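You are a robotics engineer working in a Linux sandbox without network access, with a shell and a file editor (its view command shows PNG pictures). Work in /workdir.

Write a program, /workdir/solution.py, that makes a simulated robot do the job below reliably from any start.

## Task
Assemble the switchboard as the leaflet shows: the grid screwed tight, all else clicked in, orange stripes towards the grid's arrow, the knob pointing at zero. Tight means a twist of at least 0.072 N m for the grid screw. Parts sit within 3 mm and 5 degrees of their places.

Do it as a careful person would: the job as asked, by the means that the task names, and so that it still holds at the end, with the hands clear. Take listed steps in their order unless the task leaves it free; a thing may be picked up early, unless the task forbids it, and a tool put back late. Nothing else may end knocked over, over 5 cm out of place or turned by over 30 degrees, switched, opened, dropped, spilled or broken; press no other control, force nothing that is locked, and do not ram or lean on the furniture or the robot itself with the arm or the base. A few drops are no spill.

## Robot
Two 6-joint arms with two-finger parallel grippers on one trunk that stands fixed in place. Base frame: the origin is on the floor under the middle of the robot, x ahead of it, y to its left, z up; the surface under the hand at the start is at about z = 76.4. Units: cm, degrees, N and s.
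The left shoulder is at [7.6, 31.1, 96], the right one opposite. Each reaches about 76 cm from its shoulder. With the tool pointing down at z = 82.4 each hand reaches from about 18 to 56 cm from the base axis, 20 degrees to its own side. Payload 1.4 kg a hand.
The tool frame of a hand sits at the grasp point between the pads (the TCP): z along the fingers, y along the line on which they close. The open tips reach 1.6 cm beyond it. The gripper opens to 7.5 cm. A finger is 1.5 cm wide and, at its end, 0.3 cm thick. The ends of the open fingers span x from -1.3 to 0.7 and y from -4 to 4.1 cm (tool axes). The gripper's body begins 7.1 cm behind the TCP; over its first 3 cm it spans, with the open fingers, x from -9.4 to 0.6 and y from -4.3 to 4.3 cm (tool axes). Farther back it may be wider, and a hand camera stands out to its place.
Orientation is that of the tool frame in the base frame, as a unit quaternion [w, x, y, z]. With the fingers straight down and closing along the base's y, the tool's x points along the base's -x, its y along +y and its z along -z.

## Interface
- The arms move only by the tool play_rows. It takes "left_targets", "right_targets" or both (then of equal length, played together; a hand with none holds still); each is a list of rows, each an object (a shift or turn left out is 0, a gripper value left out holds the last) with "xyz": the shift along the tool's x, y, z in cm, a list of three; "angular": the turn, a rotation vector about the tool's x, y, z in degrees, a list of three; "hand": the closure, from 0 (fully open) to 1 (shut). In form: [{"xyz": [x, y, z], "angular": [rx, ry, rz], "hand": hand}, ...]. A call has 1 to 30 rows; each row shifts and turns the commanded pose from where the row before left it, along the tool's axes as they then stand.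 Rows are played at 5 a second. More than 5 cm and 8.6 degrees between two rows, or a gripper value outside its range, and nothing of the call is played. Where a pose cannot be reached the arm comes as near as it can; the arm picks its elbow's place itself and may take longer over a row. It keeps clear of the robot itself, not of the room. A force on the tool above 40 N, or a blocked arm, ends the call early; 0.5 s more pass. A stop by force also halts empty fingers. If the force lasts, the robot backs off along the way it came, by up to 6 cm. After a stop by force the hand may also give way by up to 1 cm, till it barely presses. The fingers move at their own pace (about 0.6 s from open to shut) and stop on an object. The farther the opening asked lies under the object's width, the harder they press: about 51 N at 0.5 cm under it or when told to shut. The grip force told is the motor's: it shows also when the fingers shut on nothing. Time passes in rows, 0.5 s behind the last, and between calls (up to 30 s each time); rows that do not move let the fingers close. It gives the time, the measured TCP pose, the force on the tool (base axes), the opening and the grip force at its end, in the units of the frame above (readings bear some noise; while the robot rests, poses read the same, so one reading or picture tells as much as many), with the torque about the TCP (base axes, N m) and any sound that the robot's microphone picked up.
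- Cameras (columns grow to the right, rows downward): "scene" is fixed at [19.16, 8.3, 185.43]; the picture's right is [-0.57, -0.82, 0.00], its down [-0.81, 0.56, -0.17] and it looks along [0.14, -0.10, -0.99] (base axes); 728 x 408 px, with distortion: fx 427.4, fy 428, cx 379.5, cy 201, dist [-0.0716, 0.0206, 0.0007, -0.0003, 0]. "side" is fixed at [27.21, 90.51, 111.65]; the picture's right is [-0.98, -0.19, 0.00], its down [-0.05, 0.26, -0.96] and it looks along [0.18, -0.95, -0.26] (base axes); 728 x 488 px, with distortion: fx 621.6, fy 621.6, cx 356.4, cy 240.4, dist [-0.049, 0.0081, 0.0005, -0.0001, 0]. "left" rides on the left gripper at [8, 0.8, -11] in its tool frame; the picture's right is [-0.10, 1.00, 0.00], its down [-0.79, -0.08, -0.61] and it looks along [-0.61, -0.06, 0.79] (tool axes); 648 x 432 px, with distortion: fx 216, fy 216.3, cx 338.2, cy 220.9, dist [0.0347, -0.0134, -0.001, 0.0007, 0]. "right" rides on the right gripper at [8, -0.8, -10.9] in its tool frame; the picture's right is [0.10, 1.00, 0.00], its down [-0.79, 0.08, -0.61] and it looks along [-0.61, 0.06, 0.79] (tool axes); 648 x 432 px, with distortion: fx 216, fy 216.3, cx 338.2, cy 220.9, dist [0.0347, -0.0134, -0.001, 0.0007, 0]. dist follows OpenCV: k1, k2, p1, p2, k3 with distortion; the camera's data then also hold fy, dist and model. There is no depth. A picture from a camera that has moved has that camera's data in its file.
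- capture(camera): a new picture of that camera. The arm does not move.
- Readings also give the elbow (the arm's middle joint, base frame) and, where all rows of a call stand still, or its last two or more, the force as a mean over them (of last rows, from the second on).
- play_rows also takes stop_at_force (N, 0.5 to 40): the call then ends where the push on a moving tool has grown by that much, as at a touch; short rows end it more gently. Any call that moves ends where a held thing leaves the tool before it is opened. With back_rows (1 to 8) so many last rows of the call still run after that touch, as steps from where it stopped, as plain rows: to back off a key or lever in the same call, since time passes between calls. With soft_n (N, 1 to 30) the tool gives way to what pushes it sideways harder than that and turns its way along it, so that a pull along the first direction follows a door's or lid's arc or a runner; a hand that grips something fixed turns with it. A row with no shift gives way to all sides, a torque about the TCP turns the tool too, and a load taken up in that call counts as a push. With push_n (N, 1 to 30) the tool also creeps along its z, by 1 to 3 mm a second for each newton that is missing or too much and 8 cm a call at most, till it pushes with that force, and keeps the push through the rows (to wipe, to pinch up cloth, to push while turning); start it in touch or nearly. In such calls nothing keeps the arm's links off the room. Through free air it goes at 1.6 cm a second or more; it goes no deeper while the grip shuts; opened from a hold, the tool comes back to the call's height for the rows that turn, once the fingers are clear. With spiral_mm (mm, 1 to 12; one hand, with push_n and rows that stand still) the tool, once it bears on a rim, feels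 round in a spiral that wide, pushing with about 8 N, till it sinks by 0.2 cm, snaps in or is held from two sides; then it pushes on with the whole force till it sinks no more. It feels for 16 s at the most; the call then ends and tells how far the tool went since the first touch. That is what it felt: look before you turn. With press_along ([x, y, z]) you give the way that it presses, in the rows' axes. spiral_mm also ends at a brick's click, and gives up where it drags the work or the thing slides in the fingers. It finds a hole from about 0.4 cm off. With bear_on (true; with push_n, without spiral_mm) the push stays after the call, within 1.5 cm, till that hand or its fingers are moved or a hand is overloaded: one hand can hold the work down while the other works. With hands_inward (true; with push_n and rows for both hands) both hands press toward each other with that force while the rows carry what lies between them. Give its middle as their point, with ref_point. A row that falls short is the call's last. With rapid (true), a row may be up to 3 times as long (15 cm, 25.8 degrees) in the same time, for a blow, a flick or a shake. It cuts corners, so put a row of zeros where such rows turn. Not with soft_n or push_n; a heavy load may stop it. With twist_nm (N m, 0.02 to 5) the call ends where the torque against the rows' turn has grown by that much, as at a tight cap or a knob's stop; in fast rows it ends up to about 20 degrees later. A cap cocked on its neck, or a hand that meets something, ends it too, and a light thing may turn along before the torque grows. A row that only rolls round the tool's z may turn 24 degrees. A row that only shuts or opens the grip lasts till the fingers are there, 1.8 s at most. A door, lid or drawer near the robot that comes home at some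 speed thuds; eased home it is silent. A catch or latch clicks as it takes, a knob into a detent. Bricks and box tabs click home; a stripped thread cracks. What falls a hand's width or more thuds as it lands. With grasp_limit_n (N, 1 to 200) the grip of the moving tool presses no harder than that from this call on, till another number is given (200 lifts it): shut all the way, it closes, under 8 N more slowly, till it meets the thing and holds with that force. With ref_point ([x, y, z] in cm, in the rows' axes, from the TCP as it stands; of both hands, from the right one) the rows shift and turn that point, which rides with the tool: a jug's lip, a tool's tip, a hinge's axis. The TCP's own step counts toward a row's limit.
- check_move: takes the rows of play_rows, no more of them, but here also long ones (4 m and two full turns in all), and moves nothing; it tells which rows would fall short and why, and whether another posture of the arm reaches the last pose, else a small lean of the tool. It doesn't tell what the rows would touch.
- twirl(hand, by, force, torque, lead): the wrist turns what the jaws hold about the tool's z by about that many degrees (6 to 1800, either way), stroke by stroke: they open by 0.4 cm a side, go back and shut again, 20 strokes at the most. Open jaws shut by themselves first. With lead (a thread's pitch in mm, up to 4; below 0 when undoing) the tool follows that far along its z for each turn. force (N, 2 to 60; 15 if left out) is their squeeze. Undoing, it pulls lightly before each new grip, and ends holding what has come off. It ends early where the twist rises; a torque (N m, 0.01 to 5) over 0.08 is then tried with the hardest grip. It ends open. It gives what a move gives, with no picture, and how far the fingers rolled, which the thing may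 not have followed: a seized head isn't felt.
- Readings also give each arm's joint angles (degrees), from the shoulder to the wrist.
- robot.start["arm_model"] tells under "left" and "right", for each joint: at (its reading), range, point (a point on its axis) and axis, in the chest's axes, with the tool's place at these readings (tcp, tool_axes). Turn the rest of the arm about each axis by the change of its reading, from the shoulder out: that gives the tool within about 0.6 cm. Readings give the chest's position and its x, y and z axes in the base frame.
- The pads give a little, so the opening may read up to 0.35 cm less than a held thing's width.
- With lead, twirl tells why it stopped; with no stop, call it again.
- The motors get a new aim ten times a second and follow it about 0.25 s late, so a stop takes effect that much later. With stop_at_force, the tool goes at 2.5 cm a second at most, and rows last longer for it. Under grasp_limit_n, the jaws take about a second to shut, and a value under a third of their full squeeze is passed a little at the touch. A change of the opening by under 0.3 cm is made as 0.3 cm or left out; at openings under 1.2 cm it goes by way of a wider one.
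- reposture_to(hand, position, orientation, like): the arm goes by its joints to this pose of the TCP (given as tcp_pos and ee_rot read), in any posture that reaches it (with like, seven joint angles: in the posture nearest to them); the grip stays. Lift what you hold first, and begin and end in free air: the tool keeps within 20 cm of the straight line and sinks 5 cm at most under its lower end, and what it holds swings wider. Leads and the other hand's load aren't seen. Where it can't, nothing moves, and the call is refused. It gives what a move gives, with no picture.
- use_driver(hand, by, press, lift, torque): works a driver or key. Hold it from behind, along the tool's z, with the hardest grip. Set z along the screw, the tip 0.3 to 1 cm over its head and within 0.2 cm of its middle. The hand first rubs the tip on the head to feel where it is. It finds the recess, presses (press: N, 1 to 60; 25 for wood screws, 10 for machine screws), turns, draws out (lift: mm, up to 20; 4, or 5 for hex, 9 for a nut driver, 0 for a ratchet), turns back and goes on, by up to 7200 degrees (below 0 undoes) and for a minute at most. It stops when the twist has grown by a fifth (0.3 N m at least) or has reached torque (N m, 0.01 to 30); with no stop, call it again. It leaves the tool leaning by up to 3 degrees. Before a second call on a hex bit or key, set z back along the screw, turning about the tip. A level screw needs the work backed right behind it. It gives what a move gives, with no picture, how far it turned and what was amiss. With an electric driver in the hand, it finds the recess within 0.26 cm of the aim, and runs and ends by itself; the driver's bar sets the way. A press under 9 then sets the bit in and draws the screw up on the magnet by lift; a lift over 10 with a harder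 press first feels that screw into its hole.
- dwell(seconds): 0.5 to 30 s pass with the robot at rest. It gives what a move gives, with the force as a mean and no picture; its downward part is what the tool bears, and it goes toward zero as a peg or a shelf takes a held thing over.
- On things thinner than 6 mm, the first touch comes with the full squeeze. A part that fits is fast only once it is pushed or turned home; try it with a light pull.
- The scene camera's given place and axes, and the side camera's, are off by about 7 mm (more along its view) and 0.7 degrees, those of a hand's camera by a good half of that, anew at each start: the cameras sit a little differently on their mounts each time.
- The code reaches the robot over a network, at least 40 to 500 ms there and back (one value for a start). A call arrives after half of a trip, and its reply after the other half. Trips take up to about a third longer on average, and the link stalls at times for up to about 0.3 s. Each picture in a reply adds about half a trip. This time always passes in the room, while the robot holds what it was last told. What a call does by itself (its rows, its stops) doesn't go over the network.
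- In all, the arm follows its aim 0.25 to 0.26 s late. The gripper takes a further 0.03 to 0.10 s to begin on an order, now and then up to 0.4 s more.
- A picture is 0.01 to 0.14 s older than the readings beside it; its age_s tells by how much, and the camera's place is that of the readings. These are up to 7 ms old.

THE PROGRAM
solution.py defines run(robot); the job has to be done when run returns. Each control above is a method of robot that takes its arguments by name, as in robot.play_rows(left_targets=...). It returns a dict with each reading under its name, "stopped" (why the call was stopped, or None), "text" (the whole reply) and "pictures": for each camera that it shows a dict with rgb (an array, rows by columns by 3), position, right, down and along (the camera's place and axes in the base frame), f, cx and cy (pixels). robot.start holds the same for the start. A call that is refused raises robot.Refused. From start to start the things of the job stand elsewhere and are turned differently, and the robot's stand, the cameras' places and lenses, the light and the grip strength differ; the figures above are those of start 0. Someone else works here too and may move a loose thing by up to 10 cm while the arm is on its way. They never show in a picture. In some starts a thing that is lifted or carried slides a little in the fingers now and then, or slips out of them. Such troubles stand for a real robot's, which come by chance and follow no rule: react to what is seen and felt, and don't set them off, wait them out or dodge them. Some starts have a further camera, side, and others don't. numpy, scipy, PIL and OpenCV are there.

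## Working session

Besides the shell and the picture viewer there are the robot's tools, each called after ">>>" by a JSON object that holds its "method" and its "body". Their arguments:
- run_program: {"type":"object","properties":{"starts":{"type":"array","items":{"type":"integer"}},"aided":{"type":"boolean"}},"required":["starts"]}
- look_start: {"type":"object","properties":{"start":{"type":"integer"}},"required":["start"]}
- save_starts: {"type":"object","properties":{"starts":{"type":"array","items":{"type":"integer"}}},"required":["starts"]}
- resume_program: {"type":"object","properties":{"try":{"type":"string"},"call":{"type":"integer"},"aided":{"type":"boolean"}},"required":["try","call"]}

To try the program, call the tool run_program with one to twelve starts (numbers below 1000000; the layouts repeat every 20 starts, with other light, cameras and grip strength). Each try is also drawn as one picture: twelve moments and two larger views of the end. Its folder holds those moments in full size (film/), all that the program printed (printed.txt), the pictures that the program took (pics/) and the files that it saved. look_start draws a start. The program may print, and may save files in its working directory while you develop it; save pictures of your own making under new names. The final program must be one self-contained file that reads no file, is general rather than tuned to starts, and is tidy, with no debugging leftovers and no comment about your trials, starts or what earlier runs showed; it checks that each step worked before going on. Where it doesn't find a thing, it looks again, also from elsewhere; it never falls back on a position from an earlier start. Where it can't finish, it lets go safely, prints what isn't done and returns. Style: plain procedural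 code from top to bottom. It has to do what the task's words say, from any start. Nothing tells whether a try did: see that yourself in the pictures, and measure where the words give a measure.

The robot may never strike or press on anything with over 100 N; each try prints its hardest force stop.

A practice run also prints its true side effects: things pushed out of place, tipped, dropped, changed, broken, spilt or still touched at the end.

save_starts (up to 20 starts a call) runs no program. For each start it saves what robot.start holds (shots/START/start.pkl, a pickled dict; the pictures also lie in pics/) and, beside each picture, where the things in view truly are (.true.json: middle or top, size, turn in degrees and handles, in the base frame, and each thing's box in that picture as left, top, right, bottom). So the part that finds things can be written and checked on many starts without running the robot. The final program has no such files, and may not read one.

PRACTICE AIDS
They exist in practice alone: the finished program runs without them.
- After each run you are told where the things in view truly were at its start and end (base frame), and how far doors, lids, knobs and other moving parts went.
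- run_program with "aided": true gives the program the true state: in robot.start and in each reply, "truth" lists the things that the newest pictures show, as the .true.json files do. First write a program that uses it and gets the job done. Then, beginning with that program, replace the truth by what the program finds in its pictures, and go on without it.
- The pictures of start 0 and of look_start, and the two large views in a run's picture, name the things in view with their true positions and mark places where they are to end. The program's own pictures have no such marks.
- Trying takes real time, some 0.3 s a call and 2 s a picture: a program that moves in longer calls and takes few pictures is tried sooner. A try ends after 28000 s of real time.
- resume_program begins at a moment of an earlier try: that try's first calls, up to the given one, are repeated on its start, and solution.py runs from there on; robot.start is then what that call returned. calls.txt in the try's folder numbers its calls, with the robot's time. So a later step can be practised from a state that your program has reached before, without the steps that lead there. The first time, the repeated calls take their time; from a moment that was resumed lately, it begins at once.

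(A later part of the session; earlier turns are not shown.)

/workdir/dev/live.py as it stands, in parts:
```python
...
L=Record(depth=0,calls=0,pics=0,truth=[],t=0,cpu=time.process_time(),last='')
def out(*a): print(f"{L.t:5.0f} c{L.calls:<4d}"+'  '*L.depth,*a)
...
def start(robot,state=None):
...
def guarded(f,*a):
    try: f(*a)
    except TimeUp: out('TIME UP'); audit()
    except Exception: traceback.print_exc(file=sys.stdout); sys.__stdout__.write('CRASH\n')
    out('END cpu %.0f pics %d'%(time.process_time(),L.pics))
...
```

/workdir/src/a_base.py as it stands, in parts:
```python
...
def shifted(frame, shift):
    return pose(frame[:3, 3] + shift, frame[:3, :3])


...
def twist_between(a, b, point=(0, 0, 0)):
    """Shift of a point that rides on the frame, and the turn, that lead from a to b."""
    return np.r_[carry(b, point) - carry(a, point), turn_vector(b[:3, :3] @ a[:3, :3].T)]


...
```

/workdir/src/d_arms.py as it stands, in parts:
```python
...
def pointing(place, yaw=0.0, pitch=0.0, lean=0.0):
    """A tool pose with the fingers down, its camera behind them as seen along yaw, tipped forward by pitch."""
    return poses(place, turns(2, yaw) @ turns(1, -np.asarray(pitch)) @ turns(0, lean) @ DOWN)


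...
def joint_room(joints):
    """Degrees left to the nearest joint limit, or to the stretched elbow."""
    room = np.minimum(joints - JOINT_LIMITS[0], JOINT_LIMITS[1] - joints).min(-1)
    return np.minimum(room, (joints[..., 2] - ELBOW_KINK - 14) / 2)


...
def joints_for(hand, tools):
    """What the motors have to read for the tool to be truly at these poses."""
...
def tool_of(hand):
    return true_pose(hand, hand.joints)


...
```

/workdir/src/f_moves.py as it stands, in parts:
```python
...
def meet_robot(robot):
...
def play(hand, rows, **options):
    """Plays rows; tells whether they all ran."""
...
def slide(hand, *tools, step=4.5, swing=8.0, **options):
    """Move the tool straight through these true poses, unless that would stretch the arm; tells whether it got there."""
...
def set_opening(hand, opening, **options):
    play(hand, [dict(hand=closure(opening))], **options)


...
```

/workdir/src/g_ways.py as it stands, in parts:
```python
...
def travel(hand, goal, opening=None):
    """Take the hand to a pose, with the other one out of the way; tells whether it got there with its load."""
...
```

```bash
cd /workdir; cat dev/live.py dev/env.py; ./fn pointing joints_for joint_room put loosen family set_holder root_host scenery middle_of add_thing refit_screw relief
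```

```text
# development harness: runs src/*.py with logging, saved pictures and saved states
import os,sys,time,pickle,functools,traceback,glob,copyreg
os.environ.setdefault('OPENBLAS_NUM_THREADS','1')
import env
from env import *
np.set_printoptions(suppress=True,linewidth=200,precision=2)
env.Thing.__module__='env'
L=Record(depth=0,calls=0,pics=0,truth=[],t=0,cpu=time.process_time(),last='')
def out(*a): print(f"{L.t:5.0f} c{L.calls:<4d}"+'  '*L.depth,*a)
class TimeUp(BaseException): pass
L.until=time.time()+3600*float(os.environ.get('HOURS',2.6))
class Spy:
    def __init__(s,r): s.r=r; s.start=r.start; s.Refused=r.Refused
    def __getattr__(s,k):
        f=getattr(s.r,k)
        def g(**kw):
            if time.time()>L.until: raise TimeUp()
            try: o=f(**kw)
            except s.Refused as e: out('REFUSED',str(e)[:200]); raise
            L.calls+=1; L.t=o.get('time',L.t)
            if 'truth' in o: L.truth=o['truth']
            if k=='capture': L.pics+=1; L.pic=o['pictures'][kw['camera']]
            extra=[l for l in o['text'].split('\n') if l and l!='heard: snap' and 'torque grew' not in l and not l.startswith(('time:','left_','right_','chest','left joints','right joints','stops so far'))]
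            if extra and k!='capture': out('said:',' | '.join(extra).replace('; the commanded pose is now the measured one','')[:230])
            return o
        return g
def nm(t): return t.kind if hasattr(t,'kind') else str(t)
def where(t): return f"{t.kind}{middle_of(t).round(1).tolist()} yaw {yaw_of(t.pose):.0f} tilt {angle_between(t.pose[:3,2],UP):.0f}"+(' LOST' if t.lost else '')
def truth_of(t):
    B=[b for b in truth_bodies(L.truth) if b.kind=='box']; T=[x for x in L.truth if NAMES.get(x['name'])==t.kind]
    if not B or not T or world.things[1].lost: return ''
    M=world.things[1].pose@inv(B[0].pose); c=min(T,key=lambda x:norm(carry(M,x['centre'])-middle_of(t)))
    return f" TRUE d{carry(M,c['centre'])-middle_of(t)} yaw {wrap(c['yaw']+90+yaw_of(M)):.0f} tilt {c['tilt']}"
def audit():
    B=[x for x in L.truth if x['name']=='surface box'] or [x for x in L.truth if x['name']=='module grid']
    if not B: return out('AUDIT no box')
    G=flat(*B[0]['centre'][:2],0,B[0]['yaw']+90); r=[]; want=dict(grid=81.1,screw=80.5,rocker=81.2,indicator=81.05,fuse=81.1,socket=80.9,regulator=81.4,knob=83.15,plate=81.8)
    for t in world.things:
        T=[x for x in L.truth if NAMES.get(x['name'])==t.kind]
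        if t.kind not in want: continue
        if not T: r.append(t.kind[:3]+'?'); continue
        s=(t.base.seat@t.seat if t.kind=='knob' else t.seat)[:2,3]*(t.kind!='grid'); c=min(T,key=lambda x:norm(carry(inv(G),x['centre'])[:2]-s))
        d=carry(inv(G),c['centre'])-np.r_[s,want[t.kind]]; y=0 if t.kind=='screw' else wrap(c['yaw']-B[0]['yaw'],180 if t.kind in('fuse','indicator') else 360)
        if t.kind=='screw' and norm(d)>10: r.append('scr?')
        elif norm(d)>.17 or abs(y)>2 or c['tilt']>1: r.append(f"{t.kind} {d} yaw {y} tilt {c['tilt']}")
    out('AUDIT',*r)
def save(name):
    d={k:v for k,v in world.__dict__.items() if k not in('robot','reply','view')}
    pickle.dump(dict(world=d,calls=L.calls,pics=L.pics),open(name+'.state','wb')); out('== state',name)
def wrapf(name,before=None,after=None,nest=True):
    f=getattr(env,name)
    def g(*a,**k):
        if before: before(*a,**k)
        L.depth+=nest
        try: r=f(*a,**k)
        finally: L.depth-=nest
        if after: after(r,*a,**k)
        return r
    setattr(env,name,g)
def dump_view(v):
    ok,jpg=cv2.imencode('.png',np.asarray(L.pic['rgb'])[...,::-1])
    pickle.dump(dict(png=jpg,pic={k:x for k,x in L.pic.items() if k!='rgb'},pose=v.pose,hand=v.hand.name,tool=tool_of(v.hand),width=v.hand.width,joints=[h.joints for h in world.hands],
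        things=[(t.kind,t.pose,t.lost) for t in world.things],before=L.before,shares=[(t.kind,t.holder is not None,*x) for t,x in v.shares.items()],truth=L.truth),open(f'p{L.pics:03d}.pk','wb'))
def b_look(v,ignore=()):
    L.before=pickle.dumps(dict(world={k:x for k,x in world.__dict__.items() if k not in('robot','reply','view','things')},things=[{k:x for k,x in t.__dict__.items() if k in('kind','pose','slot','grip','lost')}|dict(host=t.host and world.things.index(t.host),holder=t.holder and t.holder.name) for t in world.things],ignore=[world.things.index(t) for t in ignore]))
def a_look(r,v,ignore=()):
    dump_view(v)
    out(f'. p{L.pics}',v.hand.name[0],' '.join(f'{t.kind[:3]}:{n}/{s:.1f}' for t,(n,s) in v.shares.items() if t.holder or (n>=30 and s<.45)),*(['MISSED',*map(nm,v.missed)] if v.missed else []),'ALL OFF'*int(v.all_off))
def a_afresh(r,v,g):
    d=twist_between(L.was,g[0].pose,g[0].shape.middle)
    if norm(d[:3])>.15 or norm(d[3:])>1.5: out('afresh',g[0].kind,d,'%d/%.2f'%overall(r.values()))
def a_plan(p,part,*a):
    if p is None: return out('plan NONE')
    out('plan',p.hand.name,'HOME' if p.home else 'stage',f'cost {p.cost:.1f} tilt {angle_between((part.pose@p.grip)[:3,2],-UP):.0f} hold {angle_between(p.hold[:3,2],-UP):.0f} w{p.width:.1f} open {p.opening:.1f} pad',carry(p.hold,p.centre)[[0,2]],'away',p.away,*([] if p.home else ['rest',p.rest[:3,3],round(angle_between(p.rest[:3,2],UP))]))
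def hook():
    wrapf('refine',before=b_look,after=a_look,nest=False); wrapf('fit_afresh',before=lambda v,g:setattr(L,'was',g[0].pose),after=a_afresh,nest=False)
    wrapf('calibrate_camera',after=lambda r,h:out('calibrate',h.name,r),nest=False)
    wrapf('get_ready',after=lambda r:(out('ready',r,where(world.things[0]),where(world.things[1]),*[f'{h.error[:6]} {h.error[6:12]}' for h in world.hands]),save('ready')))
    wrapf('seek',before=lambda t,near=None:out('seek',*map(nm,t)),after=lambda r,t,near=None:(out('seek ->',r),[out('  ',where(x),truth_of(x)) for x in t]))
    wrapf('inspect',after=lambda r,t:out('inspect',r,where(t),truth_of(t)))
    wrapf('plan_move',after=a_plan)
    wrapf('take',before=lambda t,p:setattr(L,'planned',t.pose),after=lambda r,t,p:out('take',r,'w',p.hand.width,'g',p.hand.squeeze,*(['slip',twist_between(p.hold,t.grip,p.centre),truth_of(t)] if t.holder else ['moved',twist_between(L.planned,t.pose,p.centre),truth_of(t)])))
    wrapf('slide',after=lambda r,h,*a,**k:r or 'twist_nm' in k or out('slide FAILED',h.name,'room %.0f'%joint_room(joints_for(h,a[-1])),'F',h.force.round()),nest=False)
    wrapf('settle',after=lambda r,h,*a,**k:r or out('settle FAILED','F',h.force.round()),nest=False)
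    wrapf('sight',after=lambda r,h,t:r or out('sight FAILED',t.kind,world.view.shares.get(t)),nest=False)
    wrapf('set_down',after=lambda r,t,*a:out('set_down',where(t)))
    wrapf('line_up',after=lambda r,t,p:out('line_up',r,'off',twist_between(seat_of(t)@p.spin,t.pose),truth_of(t)))
    wrapf('press',after=lambda r,h,f,*a,**k:(h.held or (not 0.5<h.width<1.1 and ('heard' in world.reply['text'] or f==30 or L.__dict__.get('v')))) and out('press',f,*k,'heard' in world.reply['text'],'F',h.force.round(),'h %.2f'%env.height_over_seat(h.held,Record(hand=h)) if h.held else 'z %.2f'%tool_of(h)[2,3]),nest=False)
    wrapf('put_home',after=lambda r,t,p:out('put_home',r,'off',twist_between(seat_of(t),t.pose),truth_of(t)))
    wrapf('refit_screw',after=lambda r,s,*a:out('refit %.2f cov %.0f'%(r.share,r.covered),twist_between(s.pose,r.pose,(0,0,1.4))),nest=False)
    wrapf('fit_part',before=lambda t:(save('%02d%s'%(L.calls,t.kind)),out('FIT',t.kind)),after=lambda r,t:out('FIT',t.kind,'->',r,'cpu %.0f'%time.process_time()))
    wrapf('tighten',before=lambda t:(save('%02dtighten'%L.calls),out('TIGHTEN')),after=lambda r,t:out('TIGHTEN ->',r,where(world.things[1]),truth_of(t)))
    wrapf('turn_stroke',after=lambda r,s,h,*a:(r is not False or a[3] is not env.RUNNING) and out('turned',a[3],r,'total %.0f'%s.turned,*[(x['centre'][2],x['yaw']) for x in L.truth if x['name'] in('surface box','grid screw')]),nest=False)
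    wrapf('off_seat',after=lambda r,t:out('off_seat %.2f %.1f'%r,truth_of(t)))
    wrapf('click_in',after=lambda r,t,h:out('click_in',r,truth_of(t)))
    old=env.exact_support; L.es=[]
    def es(*a): r=old(*a); L.es.append(r[0]); return r
    env.exact_support=es
    wrapf('faces_right',before=lambda *a:L.es.clear(),after=lambda r,t,v:t.kind in VARIANTS and (not r or L.es[0]-max(L.es[1:])<150) and out('faces',r,'%.0f vs %.0f'%(L.es[0],max(L.es[1:]))),nest=False)
    wrapf('assemble',after=lambda r:(out('RESULT',r),hasattr(world.things[2],'seat') and audit()),nest=False)
    wrapf('best_stroke',after=lambda r,p:out('stroke',*([r[1].name,*np.round(r[2:])] if r else ['NONE'])))
    wrapf('feel_tip',after=lambda r,t,p:out('felt',truth_of(t)))
    wrapf('set_opening',after=lambda r,h,o,**k:L.__dict__.get('v') and o==0 and out('shut',h.width,h.squeeze),nest=False)
    wrapf('travel',after=lambda r,h,*a:r or out('travel FAILED',h.name),nest=False)
env.MOST_FAILURES=4
def start(robot,state=None):
    sys.stdout=open('log.txt','w',buffering=1); hook(); spy=Spy(robot); L.truth=robot.start.get('truth',[])
    if state:
        d=pickle.load(open(state,'rb')); world.__dict__.update(d['world']); world.robot=spy; L.calls,L.pics=d['calls'],d['pics']
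        for t in world.things: t.shape=SHAPES[t.kind]; t.duds=[]
        for h in world.hands: h.aim=None
        if not hasattr(world.hands[0],'sightings'):
            for h in world.hands: h.sightings=[]
            for f in sorted(glob.glob(os.path.dirname(state)+'/p*.pk'))[:L.pics]:
                p=pickle.load(open(f,'rb')); k=int(p['hand']=='right'); h=pickle.loads(p['before'])['world']['hands'][k]; world.hands[k].sightings.append((h.read,h.read@h.mounts[-1]))
            for h in world.hands:
                m,h.bias=reckoned_mount(h); h.error[17:20]*=0; h.last_read=None
                h.mount=m@inv(mean_pose(h.mounts))@h.mount if 0 else h.mount
        note(robot.start if 'left_tcp_pos' in robot.start else spy.dwell(seconds=.5))
    return spy
def guarded(f,*a):
    try: f(*a)
    except TimeUp: out('TIME UP'); audit()
    except Exception: traceback.print_exc(file=sys.stdout); sys.__stdout__.write('CRASH\n')
    out('END cpu %.0f pics %d'%(time.process_time(),L.pics))
def keep_going():
    f,t=env.fit_part,env.tighten
    def safe(g,p):
        try: g(p)
        except Exception:
            traceback.print_exc(file=sys.stdout); sys.__stdout__.write('CRASH\n')
            for h in world.hands:
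                if h.held: env.let_go(h,3)
        return True
    env.fit_part=lambda p: safe(f,p) and (p.kind!='grid' or p.host is not None); env.tighten=lambda s: s.host is None or safe(t,s)
def full(robot,tight=True):
    spy=start(robot)
    if not tight: env.tighten=lambda s:True
    keep_going(); guarded(env.run,spy)
def rest(robot,state):
    """resume from a '<call><kind>.state' and do all that is left"""
    spy=start(robot,state); keep_going()
    def go():
        S=things_of('screw'); order=[things_of('grid')[0],*S,*sorted(things_of('rocker'),key=lambda p:-p.seat[1,3]),*[things_of(k)[0] for k in('fuse','indicator','socket','regulator','knob','plate')]]
        for p in order:
            if p.host is None: env.fit_part(p)
            if p is S[1] and 'rocker' not in state and ('screw' in state or 'grid' in state or 'tighten' in state): [env.tighten(s) for s in S]
        for h in world.hands: env.park(h)
        env.look_at(middle_of(world.things[1]),24); audit()
    guarded(go)
def some(robot,kinds):
    """only one part of each of these kinds (a kind may repeat)"""
    spy=start(robot); keep_going(); f=env.fit_part; kinds=list(kinds); env.tighten=lambda s:True
    def g(p):
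        if p.kind not in kinds: return True
        kinds.remove(p.kind); return f(p)
    env.fit_part=g; guarded(env.run,spy)
START=int(os.getcwd().split('start')[-1]) if 'start' in os.getcwd() else None
import os
os.environ.setdefault('OPENBLAS_NUM_THREADS','1')
import glob as _g
for _f in sorted(_g.glob('/workdir/src/*.py')): exec(compile(open(_f).read(),_f,'exec'))
import pickle, json, time, sys, glob
def quat(q): return Rotation.from_quat([q[1],q[2],q[3],q[0]]).as_matrix()
def draw(view,bodies,others=(),s=2,fit=True,gamma=0.75):
    im=(255*(np.clip(view.rgb[...,::-1],0,255)/255)**gamma).astype('u1'); im=cv2.resize(im,None,fx=s,fy=s,interpolation=cv2.INTER_CUBIC)
    m=edge_points(view,list(bodies),list(others),2.5)
    if len(m.body):
        l,sp,ac=place_marks(view,list(bodies),m)
        st,pk,ex=edge_responses(view,sp,ac,m.step,2)
        ok=((np.abs(ex)<0.9)&pk&(st>0.35)).any(1)
        for p,o in zip(sp,ok):
            cv2.circle(im,tuple(int(v) for v in ((p+0.5)*s-0.5)*16),int(10 if s<4 else 16),(0,255,0) if o else (255,0,255),-1,cv2.LINE_AA,4)
    return im
def tile(ims,cols,out='/workdir/v/t.png'):
    H=max(i.shape[0] for i in ims);W=max(i.shape[1] for i in ims)
    ims=[np.pad(i,((0,H-i.shape[0]),(0,W-i.shape[1]),(0,0))) for i in ims]
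    while len(ims)%cols: ims.append(np.zeros_like(ims[0]))
    cv2.imwrite(out,np.vstack([np.hstack(ims[i:i+cols]) for i in range(0,len(ims),cols)]))
def label(im,t):
    im=np.ascontiguousarray(im); cv2.putText(im,t,(4,16),0,0.5,(0,0,0),3,cv2.LINE_AA); cv2.putText(im,t,(4,16),0,0.5,(0,255,255),1,cv2.LINE_AA); return im
NAMES={'surface box':'box','module grid':'grid','grid screw':'screw','rocker switch module':'rocker','red indicator module':'indicator','black fuse module':'fuse','three-pin module':'socket','fan regulator module':'regulator','regulator knob':'knob','face plate':'plate','switchboard kit board':'board'}
def truth_bodies(truth):
    out=[]
    for t in truth:
        k=NAMES.get(t['name'])
        if not k: continue
        sh=SHAPES[k]; c=np.array(t['centre'],float)
        if k=='board': out.append(Record(kind=k,shape=sh,pose=flat(c[0],c[1],BOARD_Z,t['yaw']+90),tilt=0)); continue
        R=turn((0,0,t['yaw']+90))
        if t['tilt']>5: R=R@turn((t['tilt'],0,0))
        out.append(Record(kind=k,shape=sh,pose=pose(c-R@sh.middle,R),tilt=t['tilt']))
    return out
def start_truth(s):
    th={}
    for f in glob.glob(f'/workdir/shots/{s%20}/pics/*.true.json')+glob.glob(f'/workdir/shots/{s%20+20}/pics/*.true.json'):
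        for t in json.load(open(f))['things']: 
            if not any(o['name']==t['name'] and norm(np.subtract(o.get('centre',0),t.get('centre',0)))<.6 for o in th.values()): th[len(th)]=t
    T=list(th.values()); names=[t['name'] for t in T]
    if 'switchboard kit board' not in names:
        b=T[names.index('surface box')]; a=np.radians(b['yaw']+90); T.append(dict(name='switchboard kit board',centre=[b['centre'][0]+5.5*np.cos(a),b['centre'][1]+5.5*np.sin(a),77.2],yaw=b['yaw'],tilt=0))
    return T
def load_pk(f):
    d=pickle.load(open(f,'rb')); d['pic']['rgb']=cv2.imdecode(d['png'],1)[...,::-1]; v=make_view(d['pic']); v.pose=d['pose']; v.d=d
    v.bodies=[Record(kind=k,shape=SHAPES[k],pose=p) for k,p,l in d['things'] if not l]; return v
def world_from(v):
    world.things.clear(); world.doubt=np.zeros((0,0))
    for k,p,l in v.d['things']: add_thing(k,p,np.ones(6)*.1).lost=l
    t=v.d['tool']; v.robot=[Record(shape=PALM,pose=t)]+[Record(shape=f,pose=t@flat(0,sd*v.d['width']/2,0)) for f,sd in zip(FINGERS,(1,-1))]
def pointing(place, yaw=0.0, pitch=0.0, lean=0.0):
    """A tool pose with the fingers down, its camera behind them as seen along yaw, tipped forward by pitch."""
    return poses(place, turns(2, yaw) @ turns(1, -np.asarray(pitch)) @ turns(0, lean) @ DOWN)

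def joints_for(hand, tools):
    """What the motors have to read for the tool to be truly at these poses."""
    error, tools = hand.error, np.asarray(tools)
    tools = poses(tools[..., :3, 3] - error[17:20], turn(-error[20:23]) @ tools[..., :3, :3])
    wanted = arm_joints(inv(nudged(hand.shoulder, error[6:12])) @ tools)
    joints = wanted - joint_errors(error, wanted - joint_errors(error, wanted - error[:6]))
    return np.where(wanted[..., 2:3] < ELBOW_KINK + 1, wanted, joints)

def joint_room(joints):
    """Degrees left to the nearest joint limit, or to the stretched elbow."""
    room = np.minimum(joints - JOINT_LIMITS[0], JOINT_LIMITS[1] - joints).min(-1)
    return np.minimum(room, (joints[..., 2] - ELBOW_KINK - 14) / 2)

def put(thing, frame, doubts):
    """Forget what was known of a thing's pose, but for how it sits in its host."""
    change, move = np.eye(len(world.doubt)), frame @ inv(thing.pose)
    parts = family(thing)
    for part in parts:
        part.pose, part.lost = move @ part.pose, False
    for part in parts:
        change[part.slot, thing.slot] -= lever(middle_of(part) - middle_of(thing))
        if thing.host is not None:
            change[part.slot, thing.host.slot] = lever(middle_of(part) - middle_of(thing.host))
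    world.doubt = change @ world.doubt @ change.T
    loosen(thing, doubts)

def loosen(thing, doubts):
    """Add to the doubt of a thing's pose, as the six standard deviations of a twist. What sits in it goes along."""
    root = np.zeros((len(world.doubt), 6))
    for part in family(thing):
        root[part.slot] = lever(middle_of(part) - middle_of(thing)) * doubts
    world.doubt += root @ root.T

def family(thing):
    """A thing with all that has been put into it."""
    return [thing] + [part for child in world.things if child.host is thing for part in family(child)]

def set_holder(thing, hand):
    """From now on the thing rides with this hand, or with none."""
    tools = {each.name: tool_slopes(each) for each in world.hands}
    change = np.eye(len(world.doubt))
    change[thing.slot] = thing_slopes(thing, tools)
    if thing.holder is not None:
        thing.holder.held = None
    thing.holder = hand
    if hand is not None:
        tool = tool_of(hand)
        change[thing.slot] = both_axes(tool).T @ (change[thing.slot] - lever(middle_of(thing) - tool[:3, 3]) @ tools[hand.name])
        hand.held, thing.grip = thing, inv(tool) @ thing.pose
    world.doubt = change @ world.doubt @ change.T

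def root_host(thing):
    return thing if thing.host is None else root_host(thing.host)

def scenery(but=()):
    """All that is known to lie or stand about."""
    things = [thing for thing in world.things if not thing.lost and thing not in but]
    return things + [TABLE, SHELF] + [Record(shape=SURROUNDINGS, pose=board.pose) for board in world.things[:1]]

def middle_of(body):
    return carry(body.pose, body.shape.middle)

def add_thing(kind, frame, doubts):
    thing = Thing(kind=kind, shape=SHAPES[kind], pose=frame, slot=new_slot(doubts), holder=None, grip=None,
                  host=None, lost=False, duds=[])
    world.things.append(thing)
    return thing

def refit_screw(screw, view):
    """The screw as one more picture shows it. In the fingers it may have slid and tipped."""
    head, middle = carry(screw.pose, (0, 0, 1.4)), middle_of(screw)
    patches = grey_patches(middle, [evidence(view, scenery([screw]), window_round(view, middle, 2.4))], 0.55)
    held, tip_shows = screw.holder is not None, angle_between(screw.pose[:3, 2], view.pose[:3, 3] - head) > 20
    axes = np.diag((0.09, 0.09, 0.07, 1, 1, 4 * tip_shows))
    if held:
        axes = both_axes(tool_of(screw.holder)) * (0.1, 0.02, 0.1, 2 * tip_shows, 4 * tip_shows, 0.5 * tip_shows)

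    def frames_of(states):
        twists = states @ axes.T
        spins = Rotation.from_rotvec(np.radians(twists[:, 3:])).as_matrix()
        return poses(head + twists[:, :3] + spins @ (middle - head), spins @ screw.pose[:3, :3])

    starts = lattice((0, -3, 3), [0], [0], [0], (0, -2, 2), [0])[:9 if held else 1]
    return min((fit_screw(frames_of, start, patches, 0.015, 0.075 * held) for start in starts), key=lambda each: each.cost)

def relief(bodies, centre, radius, cell, spread=1):
    """A function that tells how high the bodies reach at places round the centre, within so many cells."""
    steps, eye = np.arange(-radius, radius, cell), np.r_[centre[:2], 5000.0]
    depth = cast(bodies, eye, lattice(steps, steps, [TABLE_Z - eye[2]]))[0]
    heights = cv2.dilate((eye[2] + (TABLE_Z - eye[2]) * depth).reshape(len(steps), -1), np.ones((spread, spread)))

    def height_at(places):
        index = np.clip(np.rint((places[..., :2] - centre[:2] + radius) / cell).astype(int), 0, len(steps) - 1)
        return heights[index[..., 0], index[..., 1]]

    return height_at
```

```bash
cd /workdir; ls runs/040_start7 | grep -v '^p[0-9]' | head -30; sed -n '400,404p' runs/040_start7/calls.txt | cut -c1-400; sed -n 1,60p src/d_arms.py
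```

```text
109screw.state
142tighten.state
254tighten.state
367rocker.state
394rocker.state
437rocker.state
483rocker.state
52grid.state
535fuse.state
728indicator.state
799socket.state
81screw.state
831regulator.state
865knob.state
899plate.state
calls.txt
film
film.png
log.txt
pics
printed.txt
ready.state
solution.py
400 788.5 s capture
401 789.9 s play_rows
402 790.1 s capture
403 791.7 s play_rows
404 792.6 s play_rows


# ---------------------------------------------------------------- the arms' geometry
# Joints: swivel, shoulder, elbow, wrist pitch, wrist lean and roll, all in degrees.

SHOULDER_OUT, UPPER_ARM, FOREARM, ELBOW_KINK, WRIST = 2.0, 26.4, 25.24, 13.75, 7.39
WRIST_TO_TCP = np.array([4.4, 0.0, 16.64])
JOINT_LIMITS = np.array([[-148, -88, 2, -88, -88, -118], [173, 118, 175, 88, 88, 118]], float)
DOWN = np.diag([-1.0, 1.0, -1.0])

# What the motors cannot tell: joint offsets, the arm's footing, sag, a rest that changes as the arm moves,
# and how the camera sits on the hand.
ERROR_MEAN = np.r_[0, 0.7, 0.6, 0, 0, 0, 0, 0, 0.2, 0, -1.0, 0, 0.25, -0.1, 0.05, 0.7, -0.6, np.zeros(12)]
ERROR_DOUBT = np.r_[0.7, 0.5, 0.6, 2.2, 1.8, 3.0, 0.9, 0.6, 0.3, 0.25, 0.3, 0.4, 0.3, 0.3, 0.3, 0.3, 0.4,
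                    0.06, 0.07, 0.04, 0.13, 0.13, 0.13, np.zeros(6)]
REST, MOUNT = slice(17, 23), slice(23, 29)


def turns(axis, angles):
    """Rotation matrices about one of the three axes."""
    angles = np.radians(angles)
    result = np.zeros(np.shape(angles) + (3, 3))
    a, b = (axis + 1) % 3, (axis + 2) % 3
    result[..., axis, axis] = 1
    result[..., a, a] = result[..., b, b] = np.cos(angles)
    result[..., b, a], result[..., a, b] = np.sin(angles), -np.sin(angles)
    return result


def poses(places, axes):
    result = np.zeros(np.broadcast_shapes(np.shape(places)[:-1], np.shape(axes)[:-2]) + (4, 4))
    result[..., :3, :3], result[..., :3, 3], result[..., 3, 3] = axes, places, 1
    return result


def pointing(place, yaw=0.0, pitch=0.0, lean=0.0):
    """A tool pose with the fingers down, its camera behind them as seen along yaw, tipped forward by pitch."""
    return poses(place, turns(2, yaw) @ turns(1, -np.asarray(pitch)) @ turns(0, lean) @ DOWN)


def link_angles(joints):
    return np.cumsum(joints[..., 1:4], -1) - (0, ELBOW_KINK, 0)


def arm_links(joints):
    """The elbow and the two wrist joints, from the shoulder."""
    angles, lengths = np.radians(link_angles(joints)), (UPPER_ARM, FOREARM, WRIST)
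    out, up = SHOULDER_OUT + np.cumsum(np.sin(angles) * lengths, -1), np.cumsum(np.cos(angles) * lengths, -1)
    swivel = np.radians(joints[..., :1])
    return np.stack([out * np.cos(swivel), out * np.sin(swivel), up], -1)


def arm_pose(joints):
    axes = (turns(2, joints[..., 0]) @ turns(1, link_angles(joints)[..., 2]) @ turns(0, joints[..., 4])
            @ turns(2, joints[..., 5]))
    return poses(arm_links(joints)[..., 2, :] + axes @ WRIST_TO_TCP, axes)


def arm_joints(tools):
    """The joints for tool poses given from the shoulder; where the arm is too short, the elbow reads below 14."""
```

```bash
cd /workdir; W=170 ./sec 040 7 fuse | tail -45
```

```text
c535 FIT fuse
c538 afresh indicator [-0.26 -0.01 -0. -0.14 -0.12 2.07] 69/0.58
c538 . p104 r roc:43/0.1 MISSED rocker 
c540 inspect True fuse[27.0, -8.3, 78.2] yaw 16 tilt 83 TRUE d[-0.04 0.05 -0.05] yaw -74 tilt 90
c540 plan left HOME cost 3.1 tilt 54 hold 30 w4.6 open 6.2 pad [0.15 1.35] away [0. 0. 3.5]
c545 afresh fuse [0.05 0.17 0.05 0.33 -0.11 0.95] 74/0.61
c551 afresh fuse [0.03 -0.11 0.06 -4.43 -1.51 -1.35] 28/0.84
c551 take True w 4.52 g 56.8 slip [-0.06 0.01 0.12 0.18 -4.7 0.19] TRUE d[-0.46 0.26 -0.03] yaw -74 tilt 90
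c554 . p109 l gri:90/0.4 fus:66/0.7 
c558 afresh fuse [0.01 -0.05 -0.42 -3.09 -0.06 -0.24] 31/0.96
c564 afresh fuse [0. -0.06 0.03 -1.69 -0.19 -0.08] 31/0.96
c564 . p112 l gri:158/0.4 fus:31/1.0 
c566 line_up True off [0.08 0.03 1.75 0.09 -0.43 -0.11] TRUE d[0.04 0. 0.39] yaw -177 tilt 2
c568 press 4 False F [-1. 1. 3.] h 0.64
c569 press 10 False F [-1. 2. 7.] h 0.26
c570 press 19 False F [-2. 5. 15.] h 0.32
c571 press 30 False F [-2. 6. 23.] h 0.42
c572 press 3 False F [1. -2. 8.] h 0.16
c580 press 30 False F [-2. 6. 23.] z 82.92
c591 . p114 l box:191/0.0 gri:135/0.0 roc:38/0.0 roc:43/0.0 roc:37/0.0 MISSED box grid rocker rocker rocker 
c591 click_in False TRUE d[0.01 0.06 0.44] yaw -177 tilt 6
c593 . p115 l box:120/0.0 gri:119/0.0 roc:46/0.0 roc:55/0.0 roc:39/0.0 roc:47/0.0 fus:43/0.0 MISSED box grid rocker rocker rocker rocker fuse 
c595 . p116 l box:171/0.0 gri:138/0.0 roc:33/0.0 fus:69/0.0 MISSED box grid rocker fuse 
c595 off_seat inf inf TRUE d[0.01 0.06 0.44] yaw -177 tilt 6
c595 put_home False off [-0. -0. -0. 0. -0. 0.] TRUE d[0.01 0.06 0.44] yaw -177 tilt 6
c597 . p117 l box:120/0.0 gri:127/0.0 roc:44/0.0 roc:55/0.0 roc:36/0.0 MISSED box grid rocker rocker rocker 
c599 . p118 l box:216/0.0 gri:309/0.0 roc:32/0.0 roc:39/0.0 MISSED box grid rocker rocker 
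c599 inspect False fuse[36.0, 8.0, 81.2] yaw -177 tilt 0 TRUE d[0.01 0.06 0.44] yaw -177 tilt 6
c599 seek fuse
c601 afresh regulator [0.1 -0.67 -0.02 0.07 -0.01 4.97] 67/0.70
```

```bash
cd /workdir; sed -n 60,110p src/d_arms.py; ./fn true_pose tool_of note_joints; cat > solution.py <<'E'
import sys; sys.path.insert(0,'/workdir/dev')
from live import *
def go(spy):
    meet_robot(spy); R=[]
    for h in world.hands: h.parked=True
    h=world.hands[0]
    def box():
        spy.capture(camera='scene'); b=[x for x in L.truth if x['name']=='surface box']
        return np.array(b[0]['centre']) if b else None
    c=box(); out('box',c)
    def rec(tag,cmd=None):
        r=world.reply; R.append(dict(tag=tag,cmd=cmd,read=h.read.copy(),q=r['left_joint angles'],F=h.force.copy(),T=h.torque.copy(),sh=h.shoulder,text=r['text'])); pickle.dump(R,open('R.pk','wb'))
    set_opening(h,0); h.parked=False
    for i,(yaw,pitch,lean) in enumerate([(-30,12,0),(-30,32,0),(-30,-15,0),(-120,12,25),(-100,35,0)]):
        for mode in('rows','push'):
            t=pointing(np.r_[c[:2],77.6+3.2],yaw,pitch,lean)
            out(i,mode,'room',joint_room(joints_for(h,t)))
            if not travel(h,shifted(t,5*UP)): continue
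            slide(h,t); play(h,[{}]*3); rec((i,mode,'free'),h.aim); t0=h.read.copy()
            if mode=='rows':
                cmd=h.read.copy(); down=-cmd[2,:3]
                for k in range(14):
                    d=1.2 if k==0 else .4
                    play(h,[dict(xyz=(d*down).tolist())]+[{}]*2); cmd=shifted(cmd,-d*UP); rec((i,mode,k),cmd)
                    if h.force[2]>29: break
                out('  ',k,h.force.round(),twist_between(t0,h.read,(0,0,1.6)))
            else:
                for f in(4,4,10,19,30,3):
                    play(h,[{}]*7,push_n=f,press_along=(-h.read[2,:3]).tolist()); rec((i,mode,f)); out('  ',f,h.force.round(),twist_between(t0,h.read,(0,0,1.6)))
                    if f==19: play(h,[{}]*2); rec((i,mode,'after')); out('   after',h.force.round(),twist_between(t0,h.read,(0,0,1.6)))
            slide(h,shifted(tool_of(h),3*UP),shifted(tool_of(h),9*UP))
            n=box(); c=c if n is None else n; out('box',n)
def run(robot): guarded(go,start(robot))
E
```

```text
    """The joints for tool poses given from the shoulder; where the arm is too short, the elbow reads below 14."""
    wrist = tools[..., :3, 3] - tools[..., :3, :3] @ WRIST_TO_TCP
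    swivel = np.degrees(np.arctan2(wrist[..., 1], wrist[..., 0]))
    axes = turns(2, -swivel) @ tools[..., :3, :3]
    slope = np.arctan2(axes[..., 0, 2], axes[..., 2, 2]) % (2 * np.pi)
    out = norm(wrist[..., :2], axis=-1) - SHOULDER_OUT - WRIST * np.sin(slope)
    up = wrist[..., 2] - WRIST * np.cos(slope)
    bend = np.arccos(np.clip((out ** 2 + up ** 2 - UPPER_ARM ** 2 - FOREARM ** 2) / (2 * UPPER_ARM * FOREARM), -1, 1))
    shoulder = np.degrees(np.arctan2(out, up) - np.arctan2(FOREARM * np.sin(bend), UPPER_ARM + FOREARM * np.cos(bend)))
    elbow = np.degrees(bend) + ELBOW_KINK
    return np.stack([swivel, shoulder, elbow, np.degrees(slope) - shoulder - elbow,
                     -np.degrees(np.arcsin(np.clip(axes[..., 1, 2], -1, 1))),
                     np.degrees(np.arctan2(axes[..., 1, 0], axes[..., 1, 1]))], -1)


def joint_room(joints):
    """Degrees left to the nearest joint limit, or to the stretched elbow."""
    room = np.minimum(joints - JOINT_LIMITS[0], JOINT_LIMITS[1] - joints).min(-1)
    return np.minimum(room, (joints[..., 2] - ELBOW_KINK - 14) / 2)


def joint_errors(error, joints):
    upper, fore, wrist = np.moveaxis(np.sin(np.radians(link_angles(joints))), -1, 0)
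    a, b, c, d, e = error[12:17]
    sag = [0 * upper, a * (upper - 0.7) + b * (fore - 0.9), c * (fore - 0.9), d * wrist,
           e * np.sin(np.radians(joints[..., 4])), 0 * upper]
    return error[:6] + np.stack(sag, -1)


def true_pose(hand, joints, error=None):
    """Where the tool truly is when the motors read these joints."""
    error = hand.error if error is None else error
    tool = nudged(hand.shoulder, error[6:12]) @ arm_pose(joints + joint_errors(error, joints))
    return poses(tool[..., :3, 3] + error[17:20], turn(error[20:23]) @ tool[..., :3, :3])


def joints_for(hand, tools):
    """What the motors have to read for the tool to be truly at these poses."""
    error, tools = hand.error, np.asarray(tools)
    tools = poses(tools[..., :3, 3] - error[17:20], turn(-error[20:23]) @ tools[..., :3, :3])
    wanted = arm_joints(inv(nudged(hand.shoulder, error[6:12])) @ tools)
    joints = wanted - joint_errors(error, wanted - joint_errors(error, wanted - error[:6]))
    return np.where(wanted[..., 2:3] < ELBOW_KINK + 1, wanted, joints)


def tool_of(hand):
    return true_pose(hand, hand.joints)


def mount_of(hand):
    return nudged(hand.mount, hand.error[MOUNT])
def true_pose(hand, joints, error=None):
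    """Where the tool truly is when the motors read these joints."""
    error = hand.error if error is None else error
    tool = nudged(hand.shoulder, error[6:12]) @ arm_pose(joints + joint_errors(error, joints))
    return poses(tool[..., :3, 3] + error[17:20], turn(error[20:23]) @ tool[..., :3, :3])

def tool_of(hand):
    return true_pose(hand, hand.joints)

def note_joints(hand, joints):
    """The arm has moved: the changeable rest of its error fades, and what it holds goes along."""
    keep = np.exp(-norm((joints - hand.joints) * (1, 1, 1, 0.7, 0.7, 0.4)) / 25 - 0.02)
    rest = np.arange(len(world.doubt))[hand.slot][REST]
    hand.error[REST] *= keep
    world.doubt[rest] *= keep
    world.doubt[:, rest] *= keep
    world.doubt[rest, rest] += (1 - keep ** 2) * ERROR_DOUBT[REST] ** 2
    hand.joints = joints
    if hand.held is not None:
        hand.held.pose = tool_of(hand) @ hand.held.grip
```

>>> {"method": "run_program", "body": {"starts": [7], "aided": true}}

```text
start 7: the program ran to its end; ended at 173 s after 124 calls; force stops 0; side effects: none; picture: runs/041_start7/film.png
truly, at the start (base frame, cm): surface box middle [39.5, 7.0, 79.1], turned -90.0 degrees; module grid middle [53.0, 31.5, 78.8], turned -90.0 degrees; grid screw middle [58.5, 2.2, 78.1], turned -90.0 degrees; grid screw middle [58.5, -2.2, 78.1], turned -90.0 degrees; rocker switch module middle [38.0, 22.0, 79.0], turned -90.0 degrees; rocker switch module middle [38.0, 27.8, 79.0], turned -90.0 degrees; rocker switch module middle [38.0, 33.6, 79.0], turned -90.0 degrees; rocker switch module middle [38.0, 39.4, 79.0], turned -90.0 degrees; red indicator module middle [25.9, -22.6, 78.1], turned 180.0 degrees; black fuse module middle [26.1, -8.4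, 78.1], turned -164.0 degrees; three-pin module middle [40.7, -27.9, 78.7], turned -64.0 degrees; fan regulator module middle [35.7, -9.4, 79.1], turned 154.0 degrees; regulator knob middle [31.1, -15.7, 78.1], turned 168.0 degrees; face plate middle [53.5, -18.5, 78.7], turned -90.0 degrees; switchboard kit board middle [45.0, 7.0, 77.2], turned -90.0 degrees; cross screwdriver middle [52.5, 6.9, 78.8], turned -90.0 degrees
truly, at the end (base frame, cm): surface box middle [48.9, -2.0, 79.1], turned -68.0 degrees; module grid middle [54.1, 30.8, 78.8], turned -88.0 degrees; grid screw middle [60.5, 1.7, 78.1], turned -88.0 degrees; grid screw middle [60.7, -2.7, 78.1], turned -88.0 degrees; rocker switch module middle [39.4, 20.9, 79.0], turned -88.0 degrees; rocker switch module middle [39.2, 26.7, 79.0], turned -88.0 degrees; rocker switch module middle [39.0, 32.5, 79.0], turned -88.0 degrees; rocker switch module middle [38.9, 38.3, 79.0], turned -88.0 degrees; red indicator module middle [25.7, -22.8, 77.6], turned 99.0 degrees; black fuse module middle [25.7, -8.6, 77.6], turned -74.0 degrees; three-pin module middle [43.6, -28.9, 78.7], turned -62.0 degrees; fan regulator module middle [38.1, -10.6, 79.1], turned 156.0 degrees; regulator knob middle [33.7, -17.0, 78.1], turned 170.0 degrees; face plate middle [57.5, -21.3, 78.7], turned -82.0 degrees; switchboard kit board middle [46.9, 6.1, 77.2], turned -88.0 degrees; cross screwdriver middle [55.9, 6.3, 78.8], turned -72.0 degrees
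```

```bash
cd /workdir; d=$(ls -d runs/* | tail -1); cut -c1-200 $d/log.txt
```

```text
    0 c1    box [39.5  7.  79.1]
    2 c2    0 rows room 33.696870802679534
   14 c11      5 [-3.  3. 30.] [-0.19  0.09 -2.25  0.18  0.2  -0.08]
   15 c13   box [39.5  7.  79.1]
   15 c13   0 push room 33.696870802679534
   21 c17      4 [-0.  0.  1.] [ 0.02  0.03 -1.15  0.    0.    0.  ]
   23 c18      4 [-1.  0.  4.] [-0.03  0.04 -1.86  0.    0.    0.  ]
   25 c19      10 [-2.  1. 10.] [-0.04  0.04 -1.91  0.14  0.08  0.01]
   27 c20      19 [-2.  2. 18.] [-0.09  0.04 -1.99  0.17  0.19  0.  ]
   28 c21      after [-2.  1. 19.] [-0.09  0.04 -1.99  0.17  0.19  0.  ]
   31 c22      30 [-4.  3. 28.] [-0.16  0.15 -2.26  0.31  0.27  0.01]
   33 c23      3 [-2.  1.  7.] [-0.04 -0.01 -1.82  0.    0.    0.  ]
   34 c25   box [39.5  7.  79.1]
   34 c25   1 rows room 46.47687896124262
   57 c42      13 [-0. -0. 16.] [  4.34  -3.17  -2.93  -7.17 -10.54   0.31]
   58 c44   box [41.6  5.4 79.1]
   58 c44   1 push room 42.85338248011446
   64 c48      4 [-0.  0.  1.] [-0.05 -0.01 -2.06  0.03  0.11 -0.01]
   66 c49      4 [-1.  0.  4.] [ 0.48 -0.3  -2.38 -0.96 -1.09  0.17]
   69 c50      10 [-2.  1.  9.] [ 0.94 -0.67 -2.52 -1.74 -2.27  0.03]
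   71 c51      19 [-4.  2. 16.] [ 2.47 -1.71 -2.75 -4.46 -6.08  0.21]
   72 c52      after [-4.  2. 17.] [ 2.47 -1.71 -2.75 -4.46 -6.08  0.21]
   74 c53      30 [-1.  0. 18.] [  5.16  -3.72  -3.38 -10.12 -13.76   0.32]
   76 c54      3 [ 0. -0. 14.] [ 3.57 -2.46 -2.82 -5.85 -7.8   0.43]
   77 c56   box [43.6  3.8 79.1]
   77 c56   2 rows room -10.198829581138568
   80 c57   said: left hand out of reach, approached as far as the arm can: row 6 (row 6: joint 4 at its end (1 is at the shoulder); short by 2.4 cm and 8.0 degrees)
   80 c58   said: left hand out of reach, approached as far as the arm can: row 1 (row 1: joint 4 at its end (1 is at the shoulder); short by 1.8 cm and 6.0 degrees)
   82 c59   said: left hand out of reach, approached as far as the arm can: row 1 (row 1: joint 4 at its end (1 is at the shoulder); short by 1.9 cm and 7.0 degrees)
   82 c59   2 push room -10.198829581138568
   82 c60   said: left hand out of reach, approached as far as the arm can: row 1 (row 1: joint 4 at its end (1 is at the shoulder); short by 1.5 cm and 6.0 degrees)
   83 c61   said: left hand out of reach, approached as far as the arm can: row 1 (row 1: joint 4 at its end (1 is at the shoulder); short by 1.3 cm and 6.0 degrees)
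   85 c62   said: left hand out of reach, approached as far as the arm can: row 1 (row 1: joint 4 at its end (1 is at the shoulder); short by 0.9 cm and 5.0 degrees)
   85 c62   3 rows room 40.205878889268575
  110 c79      13 [-11.   5.  26.] [ 3.25 -2.11 -3.11 -4.31 -8.76 -0.99]
  111 c81   box [45.4  2.5 79.1]
  111 c81   3 push room 37.73341883342481
  117 c85      4 [0. 0. 1.] [-0.06 -0.03 -2.07  0.09  0.06  0.  ]
  119 c86      4 [-1.  1.  4.] [ 0.52 -0.35 -2.57 -0.65 -1.24 -0.02]
  121 c87      10 [-4.  2. 10.] [ 1.03 -0.53 -2.72 -0.89 -2.42 -0.21]
  123 c88      19 [-8.  4. 18.] [ 1.28 -0.7  -2.86 -1.1  -3.42 -0.34]
  124 c89      after [-8.  4. 18.] [ 1.28 -0.7  -2.86 -1.1  -3.42 -0.34]
  126 c90      30 [-9.  5. 23.] [ 3.29 -1.72 -3.23 -3.4  -8.89 -0.35]
  129 c91      3 [ 0. -1.  8.] [ 2.53 -1.41 -2.75 -2.4  -6.1  -1.02]
  130 c93   box [47.2  1.5 79.1]
  130 c93   4 rows room 22.024994234394462
  153 c110     13 [-1.  1. 24.] [  2.96  -3.77  -2.63 -10.66  -6.72  -2.4 ]
  154 c112  box [48.1 -0.4 79.1]
  154 c112  4 push room 18.257808049021293
  160 c116     4 [-0.  0.  1.] [-0.01 -0.04 -1.86  0.    0.    0.  ]
  162 c117     4 [-0.  1.  5.] [ 0.01 -0.08 -1.92 -0.26 -0.03  0.1 ]
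  164 c118     10 [ 0.  2. 10.] [ 0.01 -0.14 -2.02 -0.76  0.17  0.05]
  166 c119     19 [-2.  4. 16.] [ 0.47 -0.86 -2.22 -2.99 -0.66 -0.23]
  168 c120     after [-1.  4. 17.] [ 0.47 -0.86 -2.22 -2.99 -0.66 -0.23]
  170 c121     30 [-3.  7. 25.] [ 0.78 -1.64 -2.78 -5.73 -1.11 -0.53]
  172 c122     3 [ 0.  0. 10.] [ 1.06 -1.56 -2.06 -3.78 -2.31 -0.54]
  173 c124  box [48.9 -2.  79.1]
  173 c124  END cpu 1 pics 9
```

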